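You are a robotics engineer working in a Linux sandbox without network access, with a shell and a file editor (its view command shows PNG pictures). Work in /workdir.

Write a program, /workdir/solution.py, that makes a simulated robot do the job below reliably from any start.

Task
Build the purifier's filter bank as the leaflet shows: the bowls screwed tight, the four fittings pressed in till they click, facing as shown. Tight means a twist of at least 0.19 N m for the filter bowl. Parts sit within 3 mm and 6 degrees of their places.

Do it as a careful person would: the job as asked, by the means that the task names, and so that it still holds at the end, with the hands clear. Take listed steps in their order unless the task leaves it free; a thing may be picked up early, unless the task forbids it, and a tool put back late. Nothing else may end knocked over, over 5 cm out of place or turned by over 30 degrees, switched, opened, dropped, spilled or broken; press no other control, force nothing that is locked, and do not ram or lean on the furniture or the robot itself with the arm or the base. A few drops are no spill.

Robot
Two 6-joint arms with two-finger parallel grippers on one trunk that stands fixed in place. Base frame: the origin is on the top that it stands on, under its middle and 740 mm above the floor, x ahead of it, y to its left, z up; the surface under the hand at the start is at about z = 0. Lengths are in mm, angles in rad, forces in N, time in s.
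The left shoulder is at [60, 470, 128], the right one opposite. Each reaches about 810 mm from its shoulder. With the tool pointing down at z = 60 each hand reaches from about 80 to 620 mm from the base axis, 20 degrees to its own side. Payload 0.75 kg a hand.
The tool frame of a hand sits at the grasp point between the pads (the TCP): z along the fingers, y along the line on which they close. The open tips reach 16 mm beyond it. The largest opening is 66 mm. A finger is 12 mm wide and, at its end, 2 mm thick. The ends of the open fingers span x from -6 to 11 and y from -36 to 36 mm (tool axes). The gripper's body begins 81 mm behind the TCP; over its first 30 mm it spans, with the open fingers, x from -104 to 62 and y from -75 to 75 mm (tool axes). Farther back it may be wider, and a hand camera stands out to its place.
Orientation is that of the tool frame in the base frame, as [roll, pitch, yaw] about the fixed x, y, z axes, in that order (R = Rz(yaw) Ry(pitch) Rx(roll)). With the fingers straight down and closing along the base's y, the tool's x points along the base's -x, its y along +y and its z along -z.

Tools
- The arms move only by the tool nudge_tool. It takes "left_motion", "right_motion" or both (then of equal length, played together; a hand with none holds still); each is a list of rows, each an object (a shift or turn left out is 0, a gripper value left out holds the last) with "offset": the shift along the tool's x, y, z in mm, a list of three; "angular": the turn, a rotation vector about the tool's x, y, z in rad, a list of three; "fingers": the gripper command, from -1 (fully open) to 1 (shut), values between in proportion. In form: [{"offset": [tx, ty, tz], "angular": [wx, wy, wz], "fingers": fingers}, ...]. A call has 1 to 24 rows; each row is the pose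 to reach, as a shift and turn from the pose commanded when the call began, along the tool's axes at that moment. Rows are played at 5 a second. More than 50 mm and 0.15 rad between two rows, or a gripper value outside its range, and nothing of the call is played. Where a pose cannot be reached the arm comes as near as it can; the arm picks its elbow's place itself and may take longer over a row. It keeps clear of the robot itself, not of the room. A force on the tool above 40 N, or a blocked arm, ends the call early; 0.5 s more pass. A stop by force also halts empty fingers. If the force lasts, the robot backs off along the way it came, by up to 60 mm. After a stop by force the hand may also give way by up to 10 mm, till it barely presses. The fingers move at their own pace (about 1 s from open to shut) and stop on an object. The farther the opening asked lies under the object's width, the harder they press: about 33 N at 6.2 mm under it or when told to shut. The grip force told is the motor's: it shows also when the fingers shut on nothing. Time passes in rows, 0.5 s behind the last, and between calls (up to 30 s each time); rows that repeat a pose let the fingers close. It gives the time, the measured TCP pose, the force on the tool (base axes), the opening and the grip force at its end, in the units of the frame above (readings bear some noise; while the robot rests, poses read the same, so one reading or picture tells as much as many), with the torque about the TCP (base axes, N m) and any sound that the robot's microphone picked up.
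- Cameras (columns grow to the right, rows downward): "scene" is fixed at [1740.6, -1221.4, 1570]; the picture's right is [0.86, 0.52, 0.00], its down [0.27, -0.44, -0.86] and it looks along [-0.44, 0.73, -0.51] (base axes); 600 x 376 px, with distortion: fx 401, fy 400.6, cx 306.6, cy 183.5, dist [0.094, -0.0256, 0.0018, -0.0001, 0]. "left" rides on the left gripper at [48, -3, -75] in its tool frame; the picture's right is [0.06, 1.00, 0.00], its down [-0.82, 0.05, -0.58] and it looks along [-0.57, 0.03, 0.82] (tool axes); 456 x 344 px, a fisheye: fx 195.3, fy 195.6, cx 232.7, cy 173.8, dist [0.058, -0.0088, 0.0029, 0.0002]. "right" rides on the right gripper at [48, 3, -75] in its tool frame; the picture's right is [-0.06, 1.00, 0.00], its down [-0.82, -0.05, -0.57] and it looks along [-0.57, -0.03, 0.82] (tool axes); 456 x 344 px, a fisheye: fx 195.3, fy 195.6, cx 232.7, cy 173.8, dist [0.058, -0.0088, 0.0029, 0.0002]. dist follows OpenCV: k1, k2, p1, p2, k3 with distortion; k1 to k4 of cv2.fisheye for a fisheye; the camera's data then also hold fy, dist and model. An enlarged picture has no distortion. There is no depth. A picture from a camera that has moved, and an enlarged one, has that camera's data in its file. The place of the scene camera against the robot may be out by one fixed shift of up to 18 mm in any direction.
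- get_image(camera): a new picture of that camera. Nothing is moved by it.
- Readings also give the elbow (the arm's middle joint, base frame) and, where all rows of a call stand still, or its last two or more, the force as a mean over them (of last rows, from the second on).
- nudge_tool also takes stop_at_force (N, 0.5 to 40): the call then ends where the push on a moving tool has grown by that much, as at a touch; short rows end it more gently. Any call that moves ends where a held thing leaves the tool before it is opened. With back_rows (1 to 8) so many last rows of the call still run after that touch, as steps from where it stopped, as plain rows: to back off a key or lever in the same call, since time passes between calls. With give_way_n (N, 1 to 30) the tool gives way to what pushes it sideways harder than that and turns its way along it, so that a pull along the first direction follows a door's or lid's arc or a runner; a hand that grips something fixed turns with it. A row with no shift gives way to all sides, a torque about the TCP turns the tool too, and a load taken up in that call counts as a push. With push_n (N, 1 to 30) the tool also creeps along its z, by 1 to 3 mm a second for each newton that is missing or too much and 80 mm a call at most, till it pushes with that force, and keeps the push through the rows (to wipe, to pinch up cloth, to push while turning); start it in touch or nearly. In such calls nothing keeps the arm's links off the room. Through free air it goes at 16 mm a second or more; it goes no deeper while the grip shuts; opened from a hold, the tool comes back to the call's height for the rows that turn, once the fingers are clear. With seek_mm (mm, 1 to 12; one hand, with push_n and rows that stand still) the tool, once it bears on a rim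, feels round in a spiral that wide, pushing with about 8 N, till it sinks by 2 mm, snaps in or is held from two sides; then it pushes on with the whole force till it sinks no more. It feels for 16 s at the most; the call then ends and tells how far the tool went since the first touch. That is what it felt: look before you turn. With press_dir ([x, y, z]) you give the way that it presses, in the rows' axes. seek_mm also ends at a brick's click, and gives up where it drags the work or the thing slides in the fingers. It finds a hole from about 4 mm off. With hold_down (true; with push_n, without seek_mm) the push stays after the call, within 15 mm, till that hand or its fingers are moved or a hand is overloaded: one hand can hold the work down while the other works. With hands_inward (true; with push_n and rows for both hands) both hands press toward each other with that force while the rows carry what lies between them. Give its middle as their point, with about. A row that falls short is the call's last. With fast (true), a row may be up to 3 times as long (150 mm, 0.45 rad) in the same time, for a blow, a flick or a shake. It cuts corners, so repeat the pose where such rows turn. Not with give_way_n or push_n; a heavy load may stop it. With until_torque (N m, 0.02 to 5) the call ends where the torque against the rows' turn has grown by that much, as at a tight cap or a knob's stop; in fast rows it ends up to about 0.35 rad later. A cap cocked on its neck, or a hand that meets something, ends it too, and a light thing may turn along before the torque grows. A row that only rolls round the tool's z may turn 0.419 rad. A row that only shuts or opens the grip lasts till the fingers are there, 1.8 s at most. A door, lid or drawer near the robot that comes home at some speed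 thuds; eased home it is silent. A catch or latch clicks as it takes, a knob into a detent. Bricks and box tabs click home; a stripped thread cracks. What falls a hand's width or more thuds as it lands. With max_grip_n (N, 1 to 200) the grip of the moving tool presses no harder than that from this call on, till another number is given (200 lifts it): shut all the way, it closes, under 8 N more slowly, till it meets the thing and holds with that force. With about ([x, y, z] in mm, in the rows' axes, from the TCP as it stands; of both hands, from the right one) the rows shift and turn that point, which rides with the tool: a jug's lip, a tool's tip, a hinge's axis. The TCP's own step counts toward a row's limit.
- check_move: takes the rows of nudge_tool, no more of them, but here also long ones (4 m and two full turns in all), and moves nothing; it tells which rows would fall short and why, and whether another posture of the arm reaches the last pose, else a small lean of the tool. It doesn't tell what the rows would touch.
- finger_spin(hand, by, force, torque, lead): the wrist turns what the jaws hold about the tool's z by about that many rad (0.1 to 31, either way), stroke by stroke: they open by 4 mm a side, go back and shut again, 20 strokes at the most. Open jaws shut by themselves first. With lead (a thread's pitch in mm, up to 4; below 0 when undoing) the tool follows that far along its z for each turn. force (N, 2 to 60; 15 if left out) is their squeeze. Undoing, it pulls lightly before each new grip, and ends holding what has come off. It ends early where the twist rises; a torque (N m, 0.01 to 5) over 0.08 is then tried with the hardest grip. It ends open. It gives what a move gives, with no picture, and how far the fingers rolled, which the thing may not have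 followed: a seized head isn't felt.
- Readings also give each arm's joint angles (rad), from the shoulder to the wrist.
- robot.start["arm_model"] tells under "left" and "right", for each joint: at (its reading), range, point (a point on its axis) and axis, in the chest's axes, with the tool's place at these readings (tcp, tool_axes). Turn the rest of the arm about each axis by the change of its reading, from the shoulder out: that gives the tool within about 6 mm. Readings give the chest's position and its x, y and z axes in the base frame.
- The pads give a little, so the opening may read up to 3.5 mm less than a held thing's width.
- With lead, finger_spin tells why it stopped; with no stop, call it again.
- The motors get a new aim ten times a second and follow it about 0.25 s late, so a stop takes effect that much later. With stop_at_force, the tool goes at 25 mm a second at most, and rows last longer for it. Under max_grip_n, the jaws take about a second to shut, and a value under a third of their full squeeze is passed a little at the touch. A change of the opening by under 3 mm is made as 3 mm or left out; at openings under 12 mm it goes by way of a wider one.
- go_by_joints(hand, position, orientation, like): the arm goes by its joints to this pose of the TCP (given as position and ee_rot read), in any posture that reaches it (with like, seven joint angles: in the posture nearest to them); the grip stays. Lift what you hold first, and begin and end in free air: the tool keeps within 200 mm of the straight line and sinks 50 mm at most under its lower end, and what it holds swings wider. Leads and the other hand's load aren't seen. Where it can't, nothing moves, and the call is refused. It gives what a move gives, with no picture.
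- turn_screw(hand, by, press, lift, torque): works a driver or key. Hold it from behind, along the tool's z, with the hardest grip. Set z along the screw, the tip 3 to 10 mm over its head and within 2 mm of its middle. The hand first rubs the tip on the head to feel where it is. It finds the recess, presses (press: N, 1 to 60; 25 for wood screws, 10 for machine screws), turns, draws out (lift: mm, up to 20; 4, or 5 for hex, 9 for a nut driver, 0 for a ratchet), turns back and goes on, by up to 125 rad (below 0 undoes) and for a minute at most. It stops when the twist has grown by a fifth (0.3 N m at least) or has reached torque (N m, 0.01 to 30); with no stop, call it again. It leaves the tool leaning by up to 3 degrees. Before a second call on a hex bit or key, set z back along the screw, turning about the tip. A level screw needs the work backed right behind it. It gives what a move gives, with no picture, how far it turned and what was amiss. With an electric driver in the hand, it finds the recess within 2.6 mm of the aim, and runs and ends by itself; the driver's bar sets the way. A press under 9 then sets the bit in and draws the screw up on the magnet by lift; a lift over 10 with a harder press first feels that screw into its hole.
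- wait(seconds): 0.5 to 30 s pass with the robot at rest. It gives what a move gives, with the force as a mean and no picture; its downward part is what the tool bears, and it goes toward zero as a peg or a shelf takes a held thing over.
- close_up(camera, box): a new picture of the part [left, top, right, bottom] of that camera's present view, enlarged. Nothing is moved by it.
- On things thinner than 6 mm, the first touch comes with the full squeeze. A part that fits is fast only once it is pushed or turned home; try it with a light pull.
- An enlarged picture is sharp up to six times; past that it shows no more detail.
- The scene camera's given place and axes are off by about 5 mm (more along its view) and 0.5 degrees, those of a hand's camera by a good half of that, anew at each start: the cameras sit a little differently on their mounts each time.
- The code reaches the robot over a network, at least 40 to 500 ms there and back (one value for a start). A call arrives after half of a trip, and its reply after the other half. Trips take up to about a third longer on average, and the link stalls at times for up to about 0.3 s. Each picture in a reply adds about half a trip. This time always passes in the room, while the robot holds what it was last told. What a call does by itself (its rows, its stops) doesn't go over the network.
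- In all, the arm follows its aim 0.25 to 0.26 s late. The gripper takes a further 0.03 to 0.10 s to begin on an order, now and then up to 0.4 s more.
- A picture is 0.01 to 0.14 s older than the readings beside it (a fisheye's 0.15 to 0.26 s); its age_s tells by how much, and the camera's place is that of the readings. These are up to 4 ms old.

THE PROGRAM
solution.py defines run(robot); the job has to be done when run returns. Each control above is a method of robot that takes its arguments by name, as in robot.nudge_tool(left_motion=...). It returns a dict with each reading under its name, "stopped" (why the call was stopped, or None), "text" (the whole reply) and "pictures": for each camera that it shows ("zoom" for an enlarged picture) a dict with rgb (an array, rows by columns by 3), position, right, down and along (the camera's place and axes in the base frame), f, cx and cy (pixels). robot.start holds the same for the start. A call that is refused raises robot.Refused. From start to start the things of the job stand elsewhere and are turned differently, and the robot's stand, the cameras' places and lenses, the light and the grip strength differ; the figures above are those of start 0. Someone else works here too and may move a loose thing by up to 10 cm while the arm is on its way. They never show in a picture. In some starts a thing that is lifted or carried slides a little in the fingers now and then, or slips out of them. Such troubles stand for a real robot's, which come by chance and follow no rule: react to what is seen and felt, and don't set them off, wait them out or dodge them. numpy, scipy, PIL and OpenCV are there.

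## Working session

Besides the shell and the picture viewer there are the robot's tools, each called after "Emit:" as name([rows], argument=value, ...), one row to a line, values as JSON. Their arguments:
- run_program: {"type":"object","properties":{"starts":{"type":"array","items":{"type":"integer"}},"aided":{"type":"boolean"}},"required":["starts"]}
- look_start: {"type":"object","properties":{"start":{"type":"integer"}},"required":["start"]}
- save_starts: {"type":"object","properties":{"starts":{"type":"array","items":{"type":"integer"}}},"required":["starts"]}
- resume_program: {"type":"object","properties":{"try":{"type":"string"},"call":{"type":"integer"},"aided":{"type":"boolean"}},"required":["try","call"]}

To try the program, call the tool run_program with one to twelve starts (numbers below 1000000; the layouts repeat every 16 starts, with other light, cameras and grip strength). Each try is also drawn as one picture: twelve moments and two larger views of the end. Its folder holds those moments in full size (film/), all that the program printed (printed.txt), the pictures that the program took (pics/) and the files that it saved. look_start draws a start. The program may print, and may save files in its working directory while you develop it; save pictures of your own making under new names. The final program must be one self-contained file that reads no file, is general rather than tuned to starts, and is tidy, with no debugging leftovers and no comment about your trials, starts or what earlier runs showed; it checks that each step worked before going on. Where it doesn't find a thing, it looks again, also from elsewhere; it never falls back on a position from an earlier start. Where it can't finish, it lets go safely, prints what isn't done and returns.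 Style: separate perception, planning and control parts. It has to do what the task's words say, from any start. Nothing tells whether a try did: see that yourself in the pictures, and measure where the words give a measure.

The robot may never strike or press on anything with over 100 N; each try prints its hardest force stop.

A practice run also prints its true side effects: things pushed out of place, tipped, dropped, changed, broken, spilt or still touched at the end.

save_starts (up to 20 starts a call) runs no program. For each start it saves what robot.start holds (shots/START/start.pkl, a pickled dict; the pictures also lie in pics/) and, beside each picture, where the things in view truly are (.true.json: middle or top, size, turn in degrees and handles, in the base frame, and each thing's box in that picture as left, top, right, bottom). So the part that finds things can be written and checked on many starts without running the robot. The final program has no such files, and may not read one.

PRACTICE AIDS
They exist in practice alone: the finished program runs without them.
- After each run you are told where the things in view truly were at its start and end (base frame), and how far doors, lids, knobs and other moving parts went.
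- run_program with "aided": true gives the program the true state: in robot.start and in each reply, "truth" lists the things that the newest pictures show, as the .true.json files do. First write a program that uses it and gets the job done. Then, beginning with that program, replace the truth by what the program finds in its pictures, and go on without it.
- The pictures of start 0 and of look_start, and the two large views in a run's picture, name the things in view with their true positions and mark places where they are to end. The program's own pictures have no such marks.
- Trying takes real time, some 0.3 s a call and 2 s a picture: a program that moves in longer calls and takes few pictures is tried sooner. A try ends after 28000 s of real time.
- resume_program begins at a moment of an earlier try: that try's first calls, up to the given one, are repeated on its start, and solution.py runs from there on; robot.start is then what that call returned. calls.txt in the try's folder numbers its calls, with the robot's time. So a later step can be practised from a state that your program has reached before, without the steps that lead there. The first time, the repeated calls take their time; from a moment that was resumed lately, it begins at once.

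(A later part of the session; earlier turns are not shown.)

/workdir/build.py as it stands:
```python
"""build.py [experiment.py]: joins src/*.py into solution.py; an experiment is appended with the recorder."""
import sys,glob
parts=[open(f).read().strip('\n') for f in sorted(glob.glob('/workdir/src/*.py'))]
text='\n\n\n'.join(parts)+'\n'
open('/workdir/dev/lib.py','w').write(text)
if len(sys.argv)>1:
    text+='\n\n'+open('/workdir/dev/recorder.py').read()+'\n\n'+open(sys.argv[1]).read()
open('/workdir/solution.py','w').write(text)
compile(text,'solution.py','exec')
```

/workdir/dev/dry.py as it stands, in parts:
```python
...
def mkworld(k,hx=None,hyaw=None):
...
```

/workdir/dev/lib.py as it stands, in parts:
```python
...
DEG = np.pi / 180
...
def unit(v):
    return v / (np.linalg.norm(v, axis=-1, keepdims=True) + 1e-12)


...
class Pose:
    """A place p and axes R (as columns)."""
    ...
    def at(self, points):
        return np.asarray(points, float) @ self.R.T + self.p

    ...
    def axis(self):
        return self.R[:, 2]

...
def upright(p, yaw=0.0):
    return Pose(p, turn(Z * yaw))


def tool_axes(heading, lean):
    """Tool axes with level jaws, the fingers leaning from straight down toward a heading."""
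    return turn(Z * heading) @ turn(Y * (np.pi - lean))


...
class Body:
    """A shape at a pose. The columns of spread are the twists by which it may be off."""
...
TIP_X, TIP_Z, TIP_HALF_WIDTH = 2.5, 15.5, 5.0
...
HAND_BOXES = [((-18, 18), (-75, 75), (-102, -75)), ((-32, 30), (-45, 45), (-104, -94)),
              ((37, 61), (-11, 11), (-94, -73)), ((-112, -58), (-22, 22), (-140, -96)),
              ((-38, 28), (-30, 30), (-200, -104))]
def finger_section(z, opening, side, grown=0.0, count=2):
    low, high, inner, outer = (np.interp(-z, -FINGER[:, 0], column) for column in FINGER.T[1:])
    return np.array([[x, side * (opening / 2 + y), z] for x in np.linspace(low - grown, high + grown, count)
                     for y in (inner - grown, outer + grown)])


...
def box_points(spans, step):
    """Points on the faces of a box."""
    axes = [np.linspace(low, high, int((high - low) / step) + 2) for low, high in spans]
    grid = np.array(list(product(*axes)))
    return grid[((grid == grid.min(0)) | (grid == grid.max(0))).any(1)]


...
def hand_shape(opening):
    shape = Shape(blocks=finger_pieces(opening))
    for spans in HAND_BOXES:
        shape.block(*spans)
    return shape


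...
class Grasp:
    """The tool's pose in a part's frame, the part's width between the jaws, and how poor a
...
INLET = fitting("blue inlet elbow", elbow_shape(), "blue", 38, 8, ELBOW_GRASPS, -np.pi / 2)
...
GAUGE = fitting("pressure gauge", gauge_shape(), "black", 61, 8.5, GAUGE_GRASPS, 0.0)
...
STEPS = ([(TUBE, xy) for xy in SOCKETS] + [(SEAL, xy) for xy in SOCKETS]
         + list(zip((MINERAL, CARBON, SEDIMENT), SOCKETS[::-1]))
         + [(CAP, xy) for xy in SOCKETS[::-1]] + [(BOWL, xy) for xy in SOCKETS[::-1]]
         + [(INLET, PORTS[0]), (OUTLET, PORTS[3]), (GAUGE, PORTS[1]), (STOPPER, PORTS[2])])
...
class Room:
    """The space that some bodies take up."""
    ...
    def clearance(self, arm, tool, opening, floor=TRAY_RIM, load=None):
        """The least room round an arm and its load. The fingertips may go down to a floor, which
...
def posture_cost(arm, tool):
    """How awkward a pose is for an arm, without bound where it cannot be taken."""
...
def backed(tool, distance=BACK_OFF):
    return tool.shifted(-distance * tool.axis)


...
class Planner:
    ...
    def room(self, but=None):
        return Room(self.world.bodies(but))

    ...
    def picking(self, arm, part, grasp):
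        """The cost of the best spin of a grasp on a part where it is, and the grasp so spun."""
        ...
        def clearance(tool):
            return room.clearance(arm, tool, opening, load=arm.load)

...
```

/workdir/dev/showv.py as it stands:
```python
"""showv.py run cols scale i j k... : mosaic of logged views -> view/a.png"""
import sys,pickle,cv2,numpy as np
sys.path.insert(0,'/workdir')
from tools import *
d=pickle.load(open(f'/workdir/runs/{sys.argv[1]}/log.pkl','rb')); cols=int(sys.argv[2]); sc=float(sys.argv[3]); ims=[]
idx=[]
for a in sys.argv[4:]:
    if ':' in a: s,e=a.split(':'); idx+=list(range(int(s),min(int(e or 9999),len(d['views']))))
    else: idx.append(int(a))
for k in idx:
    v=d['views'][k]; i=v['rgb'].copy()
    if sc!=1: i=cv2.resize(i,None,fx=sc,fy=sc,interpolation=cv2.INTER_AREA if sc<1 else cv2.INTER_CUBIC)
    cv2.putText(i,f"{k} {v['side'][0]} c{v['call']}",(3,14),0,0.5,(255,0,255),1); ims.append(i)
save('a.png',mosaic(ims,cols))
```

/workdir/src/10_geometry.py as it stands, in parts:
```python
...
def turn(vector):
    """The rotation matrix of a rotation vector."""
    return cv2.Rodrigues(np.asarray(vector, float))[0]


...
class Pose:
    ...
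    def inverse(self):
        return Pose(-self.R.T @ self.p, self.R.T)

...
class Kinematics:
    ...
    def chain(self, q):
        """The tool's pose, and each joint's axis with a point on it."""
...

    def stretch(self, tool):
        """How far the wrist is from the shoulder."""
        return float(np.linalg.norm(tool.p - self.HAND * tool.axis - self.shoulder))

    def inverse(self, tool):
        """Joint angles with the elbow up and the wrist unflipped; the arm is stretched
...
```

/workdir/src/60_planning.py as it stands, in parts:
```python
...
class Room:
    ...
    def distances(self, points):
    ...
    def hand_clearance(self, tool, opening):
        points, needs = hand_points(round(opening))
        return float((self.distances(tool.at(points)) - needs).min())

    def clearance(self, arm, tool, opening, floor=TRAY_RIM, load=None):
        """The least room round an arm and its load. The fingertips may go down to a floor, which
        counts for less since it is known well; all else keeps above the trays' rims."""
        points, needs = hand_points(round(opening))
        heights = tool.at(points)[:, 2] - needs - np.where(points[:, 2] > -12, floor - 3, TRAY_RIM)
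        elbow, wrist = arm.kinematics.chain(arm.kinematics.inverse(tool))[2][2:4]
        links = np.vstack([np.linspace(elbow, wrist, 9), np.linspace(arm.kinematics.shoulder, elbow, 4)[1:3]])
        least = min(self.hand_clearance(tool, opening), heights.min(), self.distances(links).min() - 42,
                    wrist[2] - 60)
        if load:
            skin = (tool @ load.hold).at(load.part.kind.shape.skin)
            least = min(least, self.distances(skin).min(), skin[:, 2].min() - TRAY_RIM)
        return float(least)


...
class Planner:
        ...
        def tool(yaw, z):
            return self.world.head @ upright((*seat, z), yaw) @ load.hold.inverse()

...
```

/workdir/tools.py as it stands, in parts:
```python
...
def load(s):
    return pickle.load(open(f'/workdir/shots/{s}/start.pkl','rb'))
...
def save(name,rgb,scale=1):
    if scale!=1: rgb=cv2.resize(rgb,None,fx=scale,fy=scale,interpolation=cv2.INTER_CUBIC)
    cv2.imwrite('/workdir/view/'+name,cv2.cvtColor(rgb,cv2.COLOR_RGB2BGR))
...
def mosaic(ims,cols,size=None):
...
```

```bash
cd /workdir && cat runs/013_start9/out.txt runs/013_start5/out.txt; python3 -c "
import cv2,numpy as np
from tools import *
ims=[cv2.imread(f)[...,::-1] for f in ('runs/013_start9/snap0.png','runs/013_start5/snap190.png','runs/013_start5/snap100.png')]
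save('a.png',mosaic(ims,2))"
```

```text
[6] touch [347.6 150.8 171. ] [5.1, -3.0, 1.3]
[7] touch [336.2 149.3 170.8] [4.5, -3.9, 0.5]
[8] touch [323.8 150.3 170.9] [4.5, -3.5, 0.8]
[9] touch [311.1 149.6 172.1] [4.9, -2.2, 0.4]
[10] touch [299.2 150.7 171.1] [4.9, -4.1, 0.8]
[11] touch [287.  150.1 171.6] [4.9, -2.9, 1.5]
[12] touch [274.8 149.9 171.7] [3.5, -4.0, 0.3]
[13] touch [262.1 150.6 172.4] [5.1, -3.0, 1.1]
[14] touch [250.7 150.5 174.3] [4.9, -3.7, 1.8]
[15] touch [239.8 149.9 174.6] [6.1, -2.2, 2.7]
[16] touch [227.4 150.1 175.2] [5.0, -4.0, 2.4]
[17] touch [216.  150.5 175.8] [4.7, -3.1, 3.9]
[19] real time 47 cpu 0 pictures 0
[3] stretch 645.8088720826007 [486.6 -53.8 237.4] [0.2, 1.3, 1.2] [247.1, -289.0, 288.9]
[4] TEXT ['the right upper arm leant on something, up to 5 N']
[4] stretch 626.9718341362324 [498.  -42.7 203.8] [1.2, 1.7, 0.8] [253.0, -283.1, 274.9]
[5] stretch 614.1759657905981 [505.1 -35.4 184.7] [-2.5, -3.0, -0.9] [257.1, -279.1, 263.0]
[7] stretch 602.6031472781043 [510.4 -30.3 151.5] [7.7, 6.2, 0.8] [255.0, -281.0, 267.0]
[8] stretch 595.602924673185 [510.1 -30.7 131.9] [8.1, 9.4, 1.3] [250.8, -284.8, 279.1]
[9] stretch 589.1987225453114 [510.3 -30.4 112.5] [7.6, 8.1, 1.5] [248.9, -285.7, 283.0]
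[10] stretch 583.4101691081515 [510.1 -30.4  92.4] [8.3, 8.2, 0.8] [248.9, -287.0, 283.9]
[11] real time 21 cpu 0 pictures 0
```

View /workdir/view/a.png

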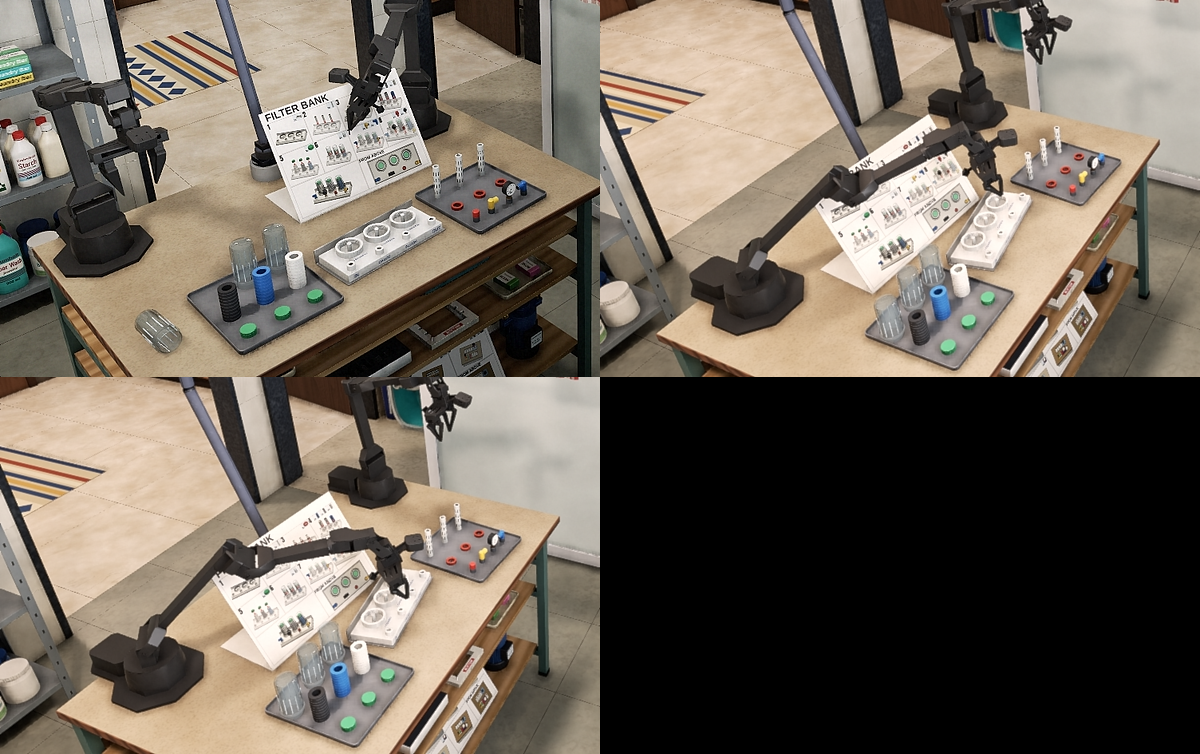

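```bash
cd /workdir
python3 - <<'EOF'
import re
p='/workdir/src/10_geometry.py'; s=open(p).read()
s=s.replace('''    def stretch(self, tool):''','''    def links(self, tool):
        """Points along the upper arm, the elbow and the forearm, and the arm's radius at each."""
        q = self.inverse(tool)
        upper = turn(Z * q[0]) @ turn(Y * q[1])
        elbow, wrist = self.shoulder + upper @ self.UPPER, tool.p - self.HAND * tool.axis
        points = np.vstack([self.shoulder + np.outer(np.arange(150, 300, 20), upper[:, 2]),
                            elbow + np.outer([-25, 25], upper[:, 1]), np.linspace(elbow, wrist, 9)])
        return points, np.repeat([17, 30, 32], [8, 2, 9])

    def stretch(self, tool):''')
open(p,'w').write(s)
p='/workdir/src/60_planning.py'; s=open(p).read()
s=s.replace('''        elbow, wrist = arm.kinematics.chain(arm.kinematics.inverse(tool))[2][2:4]
        links = np.vstack([np.linspace(elbow, wrist, 9), np.linspace(arm.kinematics.shoulder, elbow, 4)[1:3]])
        least = min(self.hand_clearance(tool, opening), heights.min(), self.distances(links).min() - 42,
                    wrist[2] - 60)
''','''        links, radii = arm.kinematics.links(tool)
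        least = min(self.hand_clearance(tool, opening), heights.min(), (self.distances(links) - radii).min(),
                    links[-1, 2] - 60)
''')
open(p,'w').write(s)
EOF
python3 build.py; cd dev; export OMP_NUM_THREADS=1 OPENBLAS_NUM_THREADS=1; (python3 t30.py 420,440 9 13 > o1.txt &  python3 t30.py 420,440  5 15 > o2.txt; wait); cat o1.txt o2.txt | sed 's/np.float64//g' | grep -v "blue\|yellow"
```

```text
9 x420 y26 yaw5
    pressure n=20 | cl 5.9 pc 0.8 ('rim', (50, 110), 1)
    red stop n=20 | cl 6.2 pc 0.6 ('lev', (40, 240), -1)
9 x440 y26 yaw5
    pressure n=8 | cl 8.6 pc 1.8 ('rim', (45, 100), -1)
    red stop n=20 | cl 6.3 pc 0.6 ('lev', (45, 240), -1)
13 x420 y27 yaw-9
    pressure n=66 | cl 11.0 pc 0.3 ('rim', (45, 120), 1)
    red stop n=12 | cl 6.3 pc 1.6 ('lev', (45, 240), -1)
13 x440 y27 yaw-9
    pressure n=44 | cl 5.9 pc 0.3 ('rim', (45, 110), 1)
    red stop n=6 | cl 4.0 pc 1.4 ('lev', (55, 250), 1)
5 x420 y-28 yaw11
    pressure n=29 | cl 6.7 pc 0.6 ('rim', (20, 100), 1)
    red stop n=22 | cl 6.3 pc 0.7 ('lev', (45, 240), -1)
5 x440 y-28 yaw11
    pressure n=15 | cl 4.7 pc 0.8 ('rim', (20, 90), 1)
    red stop n=16 | cl 6.3 pc 0.8 ('lev', (45, 240), 1)
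15 x420 y25 yaw3
    pressure n=24 | cl 5.9 pc 0.6 ('rim', (50, 110), 1)
    red stop n=24 | cl 6.2 pc 0.5 ('lev', (40, 240), -1)
15 x440 y25 yaw3
    pressure n=14 | cl 8.6 pc 1.7 ('rim', (45, 100), -1)
    red stop n=18 | cl 6.3 pc 0.7 ('lev', (45, 240), -1)
```

```bash
cd /workdir/dev && cat > t31.py <<'EOF'
from dry import *
import lib
def G(point,z,y,width,depth):
    z=unit(np.array(z,float)); y=unit(np.array(y,float)-z*(z@y)); R=np.array([np.cross(y,z),y,z]).T
    return Grasp(Pose(np.array(point,float)-R@[TIP_X,0,TIP_Z-depth],R),width,0)
def dirs(ls,az):
    for l in ls:
        for a in az: yield (l,a),tool_axes(a*DEG,l*DEG)[:,2]
@lru_cache(None)
def dense(op):
    f=np.vstack([finger_section(z,op,s,count=5) for z in np.r_[15.5:-75:-4] for s in (-1,1)])
    return np.vstack([f]+[box_points(sp,14) for sp in HAND_BOXES])
def gap(a,opa,b,opb,room={}):
    if opa not in room: room[opa]=Room([Body(hand_shape(round(opa)),Pose())])
    return room[opa].distances((a.inverse()@b).at(dense(round(opb)))).min()
def pair(g,t):
    c=gap(g.tool,g.width,t.tool,t.width+8)
    if c<2: return c
    return min(c,gap(g.tool,g.width,t.tool,t.width),gap(g.tool,g.width+8,t.tool,t.width),gap(g.tool,g.width,backed(t.tool,15),t.width+8),gap(backed(g.tool,15),g.width+8,t.tool,t.width))
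kind={'g':GAUGE,'i':INLET}[sys.argv[1]]
Gs=[];Ts=[]
for tag,z in dirs(range(15,75,10),range(-180,180,15)):
  for s in (1,-1):
    if kind is GAUGE:
        if abs(z[0])<.02:
            for py,pz in ((0,53),(-12*np.sign(z[1]),42),(-11*np.sign(z[1]),36)): Gs.append((('face',tag,s,py,pz),G((0,py,pz),z,s*X,17,6)))
        if abs(z[0])<.85: Gs.append((('rim',tag,s),G((0,0,42),z,s*np.cross(X,z),38,5)))
    else:
        for h in (23,31): Gs.append((('body',tag,s,h),G((0,0,h),z,s*np.cross(Z,z),16,5)))
        if abs(z[0])<.85: Gs.append((('branch',tag,s),G((16,0,29),z,s*np.cross(X,z),15,5)))
        if abs(z[0])<.02: Gs.append((('end',tag,s),G((7.5,0,29),z,s*X,31,5)))
w,arms,P=mkworld(9,420); L,R=arms
for k,seat in STEPS:
    part=[p for p in w.parts if p.kind is k and not p.seat][0]
    if k is kind: break
    part.seat=seat; part.pose=upright((*seat,k.home),k.facing or 0)
itself=Room([Body(kind.shape,Pose())]); room=P.room(part)
picks=[(P.picking(L,part,g)[0],tag,g) for tag,g in Gs if itself.distances(g.tool.at(dense(round(g.width+1)))).min()>-.5]; picks=[p for p in picks if p[0]<3.5]; print(len(Gs),len(picks))
if kind is GAUGE:
    Ts=[(('rim',(l,a),s),G((0,0,42),tool_axes(a*DEG,l*DEG)[:,2],s*np.cross(X,tool_axes(a*DEG,l*DEG)[:,2]),38,5)) for l,a,s in ((15,100,1),(25,100,1),(35,110,1),(45,110,1),(50,110,1),(45,100,-1),(45,120,1))]
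else:
    for tag,g in Gs:
        T=lambda z: w.head@upright((*seat,z),kind.facing or 0)@g.tool
        if itself.distances(g.tool.at(dense(round(g.width+1)))).min()>-.5 and max(posture_cost(R,t) for t in (T(28),T(48)))<1.2 and room.clearance(R,T(28),g.width+8)>6: Ts.append((tag,g))
res=[]
for tt,t in Ts:
    r=sorted([(pair(g,t),c,tag) for c,tag,g in picks if g.tool.axis@t.tool.axis<.6],key=lambda r:-r[0]+r[1]*.5)[:3]
    if r: res.append((r[0][0],tt,r))
for _,tt,r in sorted(res,key=lambda r:-r[0])[:14]: print(tt,' | '.join(f'{c:.1f} pc{pc:.1f} {tag}' for c,pc,tag in r))
EOF
export OMP_NUM_THREADS=1 OPENBLAS_NUM_THREADS=1; (python3 t31.py g > o1.txt &  timeout 550 python3 t31.py i > o2.txt; wait); cat o1.txt o2.txt | sed 's/np.float64//g'
```

```text
348 127
('rim', (45, 120), 1) 3.9 pc2.5 ('rim', (55, -30), -1) | 2.9 pc2.2 ('rim', (45, -30), -1) | 1.8 pc1.4 ('face', (65, -90), 1, (11.0), 36)
('rim', (50, 110), 1) 3.8 pc1.4 ('face', (65, -90), 1, (11.0), 36) | 2.8 pc1.2 ('face', (65, -90), 1, (12.0), 42) | 1.8 pc0.6 ('face', (45, -90), -1, (11.0), 36)
('rim', (45, 110), 1) 3.7 pc1.4 ('face', (65, -90), 1, (11.0), 36) | 1.7 pc1.0 ('face', (55, -90), 1, (11.0), 36) | 1.3 pc0.6 ('face', (45, -90), -1, (11.0), 36)
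('rim', (45, 100), -1) 3.7 pc1.4 ('face', (65, -90), 1, (11.0), 36) | 2.7 pc0.6 ('face', (45, -90), -1, (11.0), 36) | 2.8 pc1.0 ('face', (55, -90), 1, (11.0), 36)
('rim', (35, 110), 1) 2.4 pc2.5 ('rim', (55, -30), -1) | 1.6 pc1.4 ('face', (65, -90), 1, (11.0), 36) | -0.4 pc1.0 ('face', (55, -90), 1, (11.0), 36)
('rim', (25, 100), 1) 0.5 pc1.4 ('face', (65, -90), 1, (11.0), 36) | -0.5 pc2.5 ('rim', (55, -30), -1) | -1.6 pc1.2 ('face', (65, -90), 1, (12.0), 42)
('rim', (15, 100), 1) -1.6 pc1.4 ('face', (65, -90), 1, (11.0), 36) | -2.4 pc2.2 ('rim', (55, -30), 1) | -2.9 pc1.2 ('face', (65, -90), 1, (12.0), 42)
876 111
('branch', (55, -180), 1) 5.2 pc1.8 ('body', (45, 0), -1, 23) | 5.0 pc2.3 ('body', (55, 0), 1, 23) | 4.7 pc1.7 ('body', (35, 0), -1, 23)
('branch', (55, -180), -1) 5.2 pc1.8 ('body', (45, 0), -1, 23) | 5.0 pc2.3 ('body', (55, 0), 1, 23) | 4.7 pc1.7 ('body', (35, 0), -1, 23)
('branch', (45, -180), 1) 4.5 pc1.8 ('body', (45, 0), -1, 23) | 4.2 pc1.7 ('body', (35, 0), -1, 23) | 4.2 pc2.3 ('body', (55, 0), 1, 23)
('branch', (45, -180), -1) 4.5 pc1.8 ('body', (45, 0), -1, 23) | 4.2 pc1.7 ('body', (35, 0), -1, 23) | 4.2 pc2.3 ('body', (55, 0), 1, 23)
('branch', (55, -165), 1) 4.2 pc1.9 ('body', (45, 15), -1, 23) | 4.2 pc2.4 ('body', (55, 15), 1, 23) | 2.8 pc0.5 ('body', (35, 0), -1, 31)
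('branch', (55, 165), 1) 4.2 pc2.6 ('body', (45, -15), -1, 23) | 4.2 pc3.3 ('body', (55, -15), 1, 23) | 2.8 pc0.5 ('body', (35, 0), -1, 31)
('branch', (55, -165), -1) 4.2 pc1.9 ('body', (45, 15), -1, 23) | 4.2 pc2.4 ('body', (55, 15), 1, 23) | 2.8 pc0.5 ('body', (35, 0), -1, 31)
('branch', (35, -180), -1) 4.0 pc1.8 ('body', (45, 0), -1, 23) | 3.9 pc1.7 ('body', (35, 0), -1, 23) | 3.0 pc0.5 ('body', (45, 0), -1, 31)
('branch', (35, -180), 1) 4.0 pc1.8 ('body', (45, 0), -1, 23) | 3.9 pc1.7 ('body', (35, 0), -1, 23) | 3.2 pc0.5 ('body', (45, 0), -1, 31)
('branch', (25, -180), -1) 3.8 pc1.7 ('body', (35, 0), -1, 23) | 3.7 pc1.8 ('body', (45, 0), -1, 23) | 3.5 pc3.0 ('body', (65, 0), 1, 31)
('branch', (65, -150), -1) 3.7 pc0.5 ('body', (35, 0), -1, 31) | 3.6 pc0.5 ('body', (45, 0), -1, 31) | 3.5 pc0.5 ('body', (25, 0), -1, 31)
('branch', (55, -150), 1) 3.7 pc1.8 ('body', (35, 15), -1, 23) | 3.0 pc0.5 ('body', (35, 0), -1, 31) | 3.0 pc0.5 ('body', (25, 0), -1, 31)
('branch', (55, -150), -1) 3.7 pc1.8 ('body', (35, 15), -1, 23) | 3.0 pc0.5 ('body', (35, 0), -1, 31) | 3.0 pc0.5 ('body', (25, 0), -1, 31)
('branch', (45, -150), 1) 3.7 pc1.9 ('body', (45, 15), -1, 23) | 2.8 pc0.5 ('body', (25, 0), -1, 31) | 2.7 pc0.5 ('body', (15, 0), -1, 31)
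```

```bash
cd /workdir && for s in 0 14 4; do echo "== $s"; grep -v "^\[[0-9]*\] \(left\|right\) \|search" runs/011_start$s/out.txt | head -48 | cut -c1-330 | grep -v "at grasp\|gripped\|seek time" | sed 's/np.float64//g' | head -32; done
```

```text
== 0
[30] outlet elbow seen [529.97 244.41   5.85] 93.4 170 0.28
[37] in hand [-3.14  0.34 -0.8  -0.11 -4.07  0.68] 99 0.33 head [ 0.14  0.6   0.07  0.02 -0.01 -0.24] 54 0.56
[38] hover foot [ 0.12  0.43 39.89] tilt [ 0.09 -0.2 ] F [-5.8, 5.6, -1.4] op 14.7 t 69.1
[39] hover foot [-0.71 -0.59 39.31] tilt [0.16 0.14] F [7.3, -4.9, 0.3] op 14.7 t 70.1
[40] STOPPED nudge_tool stopped in row 2 (left hand): it sank and bears again, or is held from two sides; the commanded pose is now the measured one
[40] TEXT ['the left tool went since the first touch: [2.8, -4.3, -11.4]', 'heard: snap', 'stopped in row 2 (left hand): it sank and bears again, or is held from two sides; the commanded pose is now the measured one']
[40] sought foot [ 4.82 -7.34 27.95] tilt [-2.91  3.33] F [1.3, -0.9, 0.3] op 14.7 t 75.8
[41] in hand [-1.81  0.11  1.81  0.08 -0.12 -0.62] 92 0.38 head [ 1.89 -0.63  0.17  0.02 -0.01 -0.44] 17 0.71
[45] TRUTH []
[49] flush stopper seen [531.23 189.8    4.88] 92.1 121 0.26
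[56] in hand [-1.46 -0.44  1.93  0.59 -0.54 -0.64] 67 0.45 head [ 1.2   1.27  0.83  0.03 -0.09 -0.62] 120 0.42
[57] hover foot [ 2.5   0.12 42.33] tilt [-0.16  0.15] F [4.1, -3.3, 0.6] op 16.4 t 98.3
[58] hover foot [ 1.78  1.46 39.09] tilt [-0.22  0.02] F [6.9, -6.5, 0.7] op 16.4 t 99.4
[59] STOPPED nudge_tool stopped in row 2 (left hand): it sank and bears again, or is held from two sides; the commanded pose is now the measured one
[59] TEXT ['the left tool went since the first touch: [15.8, -1.8, -17.8]', 'stopped in row 2 (left hand): it sank and bears again, or is held from two sides; the commanded pose is now the measured one']
[59] sought foot [20.63 -6.73 19.82] tilt [-3.78  4.72] F [-1.2, 0.9, 0.8] op 16.1 t 114.2
[60] in hand [ 2.34  0.56 -1.42 -0.45  0.9   0.39] 58 0.22 head [-0.77 -1.18 -0.32  0.    0.01  0.47] 67 0.34
[64] TRUTH []
[68] core tube seen [365.78 190.87   4.98] 0.0 125 0.84
[77] in hand [-0.17 -1.06  0.71  0.65  0.28 -0.59] 80 0.72 head [-1.2  -1.92 -0.88  0.04  0.07  0.27] 239 0.28
[78] hover foot [-1.06  1.85 50.66] tilt [ 0.37 -0.19] F [6.3, -7.2, 1.5] op 16.4 t 138.1
[79] hover foot [-0.33  3.07 47.96] tilt [ 0.12 -0.19] F [4.6, -8.2, 1.4] op 16.4 t 139.1
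[80] STOPPED nudge_tool stopped in row 2 (left hand): it sank and bears again, or is held from two sides; the commanded pose is now the measured one
[80] TEXT ['the left tool went since the first touch: [-1.2, -2.1, -20.9]', 'stopped in row 2 (left hand): it sank and bears again, or is held from two sides; the commanded pose is now the measured one']
[80] sought foot [ 0.96 -2.49 26.92] tilt [-1.73  2.03] F [-2.1, 1.9, -0.7] op 16.4 t 145.1
[81] in hand [ 0.47  0.27  0.03 -0.19  1.23  0.23] 81 0.63 head [-0.55 -0.59 -0.03  0.02 -0.01  0.43] 195 0.31
[86] TRUTH [('core tube', [399.0, -33.0, 73.0], 79.0, 0, [25.0, 121.0])]
[88] rubber seal seen [444.85 194.25   3.1 ] 0.0 229 0.94
[95] STOPPED nudge_tool stopped in row 4 (left hand): the held thing left the tool; the commanded pose is now the measured one
[95] TEXT ['stopped in row 4 (left hand): the held thing left the tool; the commanded pose is now the measured one']
[95] Traceback (most recent call last):
  File "solution.py", line 843, in g
== 14
[30] outlet elbow seen [524.11 249.37   5.86] 89.7 179 0.13
[37] in hand [-0.93 -0.24 -3.68  0.24 -2.25  0.18] 102 0.31 head [ 0.48  0.31  0.36  0.02 -0.01  0.03] 48 0.52
[38] hover foot [-1.53  1.16 42.14] tilt [ 0.48 -0.1 ] F [-4.8, 4.5, -1.1] op 14.6 t 67.8
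[39] hover foot [ 1.05 -0.62 41.75] tilt [-0.3  0.1] F [0.0, 1.0, 8.8] op 14.6 t 68.8
[40] STOPPED nudge_tool stopped in row 2 (left hand): it sank and bears again, or is held from two sides; the commanded pose is now the measured one
[40] TEXT ['the left tool went since the first touch: [6.2, -1.6, -19.7]', 'heard: snap', 'stopped in row 2 (left hand): it sank and bears again, or is held from two sides; the commanded pose is now the measured one']
[40] sought foot [ 8.43 -4.47 22.28] tilt [-2.7  3.3] F [2.6, -2.8, 2.4] op 14.8 t 78.3
[41] in hand [-1.02  0.49 -0.7  -0.06 -1.15 -0.23] 92 0.27 head [-0.63  0.11 -0.01 -0.   -0.    0.07] 18 0.17
[45] TRUTH []
[49] flush stopper seen [520.96 195.7    6.2 ] 88.6 125 0.23
[56] in hand [-1.5   0.06  2.37 -0.09 -0.59  0.1 ] 71 0.51 head [ 0.69  0.67 -0.42 -0.02  0.05  0.07] 112 0.23
[57] hover foot [ 0.54  1.76 42.01] tilt [ 0.37 -0.08] F [-3.2, 3.6, -0.6] op 16.5 t 100.0
[58] hover foot [ 2.44  1.68 41.32] tilt [-0.16  0.02] F [3.2, -4.4, 1.2] op 16.5 t 101.0
[59] STOPPED nudge_tool stopped in row 2 (left hand): it sank and bears again, or is held from two sides; the commanded pose is now the measured one
[59] TEXT ['the left tool went since the first touch: [4.4, -14.9, -15.1]', 'heard: snap', 'stopped in row 2 (left hand): it sank and bears again, or is held from two sides; the commanded pose is now the measured one']
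[59] sought foot [  8.6  -18.02  23.9 ] tilt [-2.76  4.16] F [2.7, -2.9, 2.0] op 16.5 t 116.6
[60] in hand [-0.82 -0.3  -0.62  0.36  2.22 -0.41] 53 0.55 head [-0.4   0.47  0.38  0.01 -0.02 -0.24] 92 0.12
[64] TRUTH []
[68] core tube seen [355.43 207.87   3.69] 0.0 124 0.69
[75] in hand [-0.5  -0.5  -0.02  0.1   0.01 -0.1 ] 78 0.64 head [-0.07 -0.43  0.07  0.01 -0.02 -0.01] 258 0.28
[76] hover foot [ 0.57  4.35 42.23] tilt [ 0.47 -0.68] F [-1.5, 0.3, 0.8] op 16.7 t 138.0
[77] hover foot [-0.15  3.89 41.36] tilt [ 0.32 -0.64] F [2.7, -4.4, -0.6] op 16.7 t 139.1
[78] TEXT ['the left tool went since the first touch: [-7.4, -7.6, -1.1]']
[78] sought foot [ -4.81 -10.06  24.08] tilt [-2.13  2.46] F [5.9, -5.7, 11.5] op 16.7 t 156.1
[79] in hand [-0.6   0.61 -0.14 -0.43  1.45  0.45] 83 0.72 head [ 0.72  1.35  0.83 -0.03  0.01 -0.55] 194 0.22
[84] TRUTH [('core tube', [381.0, -33.0, 73.0], 81.0, 0, [25.0, 121.0])]
[86] rubber seal seen [439.27 201.79   0.29] 0.0 201 0.09
[95] in hand [-0.75  0.86  2.05 -0.63 -1.36  0.6 ] 76 0.2 head [-1.07  0.51  0.28 -0.02 -0.01  0.58] 221 0.26
[95] tube top [  0.23  -0.09 120.66] 61 0.44
[96] hover foot [ -1.46   0.25 124.21] tilt [ 0.07 -0.53] F [-2.3, 2.6, -3.2] op 0.0 t 183.4
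[97] hover foot [ -0.35  -0.62 123.25] tilt [-0.17 -0.08] F [5.4, -8.4, 1.1] op 0.0 t 184.4
[98] try foot [ -0.    -1.01 116.01] tilt [0.   0.24] F [1.7, -2.0, 3.6] op 0.0 t 185.7
== 4
[30] outlet elbow seen [528.39 244.75   6.18] 88.6 166 0.25
[38] in hand [-1.33  0.31 -2.68 -0.01 -2.03  1.15] 101 0.27 head [ 1.22 -0.47  0.16  0.02 -0.02 -0.02] 32 0.62
[39] hover foot [-0.98 -0.04 42.93] tilt [0.22 0.12] F [-6.7, 5.6, -0.5] op 14.7 t 80.3
[40] hover foot [ 0.29 -1.12 42.05] tilt [-0.17  0.29] F [1.1, 0.1, 10.3] op 14.7 t 81.6
[41] STOPPED nudge_tool stopped in row 2 (left hand): it sank and bears again, or is held from two sides; the commanded pose is now the measured one
[41] TEXT ['the left tool went since the first touch: [0.4, 3.1, -13.2]', 'heard: snap', 'stopped in row 2 (left hand): it sank and bears again, or is held from two sides; the commanded pose is now the measured one']
[41] sought foot [ 1.    1.51 28.91] tilt [-1.24  0.92] F [-1.1, -0.5, 1.5] op 14.7 t 87.5
[42] in hand [ 6.13 -1.48 -5.03  1.39  7.26  2.77] 108 0.37 head [ 0.36  0.45  0.03  0.   -0.   -0.33] 11 1.0
[46] TRUTH []
[50] flush stopper seen [526.85 190.11   4.84] 88.6 118 0.2
[59] in hand [-2.07 -0.63  0.11 -0.17 -0.4   0.42] 69 0.46 head [-0.12 -0.9  -0.05  0.    0.01 -0.27] 100 0.69
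[60] hover foot [ 1.8   1.92 42.59] tilt [ 0.05 -0.07] F [-4.6, 5.1, -0.1] op 16.6 t 117.7
[61] hover foot [ 0.93  1.58 38.4 ] tilt [-0.05  0.  ] F [1.3, -1.2, 1.9] op 16.6 t 119.0
[62] STOPPED nudge_tool stopped in row 2 (left hand): it sank and bears again, or is held from two sides; the commanded pose is now the measured one
[62] TEXT ['the left tool went since the first touch: [0.1, -1.5, -12.8]', 'heard: snap', 'stopped in row 2 (left hand): it sank and bears again, or is held from two sides; the commanded pose is now the measured one']
[62] sought foot [ 2.19 -2.48 24.32] tilt [-1.08  1.64] F [-0.9, 0.6, -0.3] op 16.6 t 124.0
[63] in hand [-0.38 -0.34 -0.39  0.33  1.23 -0.32] 68 0.57 head [ 1.46 -0.41  0.67  0.01 -0.06 -0.21] 40 0.7
[67] TRUTH []
[71] core tube seen [362.7  198.64   3.59] 0.0 120 0.71
[78] in hand [ 1.67 -1.03 -1.97  0.01  0.66  0.05] 80 0.68 head [ 1.99 -0.53  0.03 -0.03  0.02  0.02] 256 0.83
[79] hover foot [-0.23  2.19 46.85] tilt [ 0.15 -0.31] F [0.4, -0.5, 1.1] op 16.6 t 150.6
[80] hover foot [-0.47  2.05 46.55] tilt [ 0.23 -0.24] F [3.6, -5.9, 0.9] op 16.6 t 151.9
[81] TEXT ['the left tool went since the first touch: [1.5, -1.2, -2.0]']
[81] sought foot [ 4.53 -3.43 23.68] tilt [-2.15  1.79] F [8.0, -6.4, 10.5] op 16.6 t 171.2
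[82] in hand [ 0.27 -0.32 -1.44  0.07  2.47 -0.07] 83 0.69 head [ 3.22 -0.53  0.38  0.02  0.05  0.  ] 192 0.8
[87] TRUTH [('core tube', [393.0, -32.0, 73.0], 80.0, 0, [25.0, 121.0])]
[89] rubber seal seen [442.07 197.81   3.64] 0.0 221 0.92
[96] in hand [-0.36 -0.15 -0.03  0.01  1.11  0.04] 91 0.26 head [ 3.15 -0.63  0.45 -0.02  0.07  0.01] 217 0.8
[96] tube top [ -0.59   0.88 120.89] 62 0.89
[97] hover foot [  0.53  -1.24 126.24] tilt [ 0.02 -0.22] F [3.2, -5.5, 0.7] op 25.2 t 197.1
[98] hover foot [  0.3   -0.98 122.35] tilt [0.21 0.3 ] F [5.3, -7.5, 0.8] op 25.2 t 198.4
[99] try foot [  1.    -1.28 118.99] tilt [-0.38  0.19] F [3.9, -4.8, 3.8] op 25.2 t 199.9
```

```bash
cd /workdir && grep -l "leant\|STOPPED" runs/0*/out.txt; grep -h "leant" runs/012*/out.txt | head; grep -h "TEXT" runs/012*/out.txt | cut -c1-150 | sed 's/^\[[0-9]*\]//' | sort | uniq -c | sort -rn | head; python3 - <<'EOF'
import pickle
d=pickle.load(open('/workdir/runs/011_start4/log.pkl','rb'))
for i,v in enumerate(d['views']): print(i,v['call'],v['side'],end=' | ')
print(d['log'][40][2]['text']); print(d['log'][40][2].keys())
EOF
python3 dev/showv.py 011_start4 4 0.75 12 13 14 15 16 17 20 21 23 24 25 26
```

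```text
runs/010_start0/out.txt
runs/011_start0/out.txt
runs/011_start14/out.txt
runs/011_start4/out.txt
runs/013_start5/out.txt
     26  TEXT ['head pan, tilt: [0.183, 0.838]']
      7  TEXT ['every row is in reach']
      1  TEXT ['right hand would fall short: row 1 (row 1: the arm is stretched; short by 4.0 mm and 0.0 rad; no clear posture reaches the last pose from 
      1  TEXT ['right hand would fall short: row 1 (row 1: the arm is stretched; short by 24.0 mm and 0.0 rad; no clear posture reaches the last pose from
0 4 left | 1 6 left | 2 8 left | 3 10 left | 4 12 left | 5 14 left | 6 17 right | 7 19 right | 8 21 right | 9 23 right | 10 25 right | 11 27 right | 12 30 left | 13 38 left | 14 42 left | 15 45 left | 16 50 left | 17 59 left | 18 63 left | 19 66 left | 20 71 left | 21 78 left | 22 82 left | 23 86 left | 24 89 left | 25 96 left | 26 107 left | 27 111 left | 28 116 right | 29 123 right | 30 128 right | 31 132 right | 32 135 right | 33 143 right | 34 147 right | 35 151 right | 36 154 right | 37 161 right | 38 166 right | 39 167 right | 40 252 right | time: 87.5
left_position: [465.4, 84.1, 66.4]
left_ee_rot: [3.131, 0.229, 1.438]
left_wrist_force: [-1.1, -0.5, 1.5]
left_mean force: [0.82, -0.06, 9.2]
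left_ft_torque: [-0.17, 0.0, 0.03]
left_grip_width: 14.7
left_finger_force: 33.2
left_joint angles: [0.695, 0.698, 0.0, 1.07, 0.197, 1.25, -1.059]
left_elbow: [243.0, 317.0, 319.9]
right_position: [342.6, -329.0, 291.4]
right_ee_rot: [3.101, 0.222, -2.805]
right_wrist_force: [0.0, 0.0, 0.5]
right_mean force: [1.03, 0.62, -0.02]
right_ft_torque: [-0.02, 0.02, -0.06]
right_grip_width: 65.9
right_finger_force: 0.0
right_joint angles: [0.454, -0.274, 0.0, 1.667, 0.014, 1.525, 0.113]
right_elbow: [38.9, -480.0, 433.0]
left joints allow a turn about the tool's z of: [1.92, -4.014]
the left tool went since the first touch: [0.4, 3.1, -13.2]
chest position: [0.1, -0.0, 128.3]
chest axes: [[1.0, 0.0, 0.0], [0.0, 1.0, 0.0], [0.0, 0.0, 1.0]]
heard: snap
stopped in row 2 (left hand): it sank and bears again, or is held from two sides; the commanded pose is now the measured one
dict_keys(['stopped', 'text', 'time', 'left_position', 'left_ee_rot', 'left_wrist_force', 'left_mean force', 'left_ft_torque', 'left_grip_width', 'left_finger_force', 'left_joint angles', 'left_elbow', 'right_position', 'right_ee_rot', 'right_wrist_force', 'right_mean force', 'right_ft_torque', 'right_grip_width', 'right_finger_force', 'right_joint angles', 'right_elbow', "left joints allow a turn about the tool's z of", 'the left tool went since the first touch', 'chest position', 'chest axes', 'heard', 'stopped in row 2 (left hand)', 'truth'])
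```

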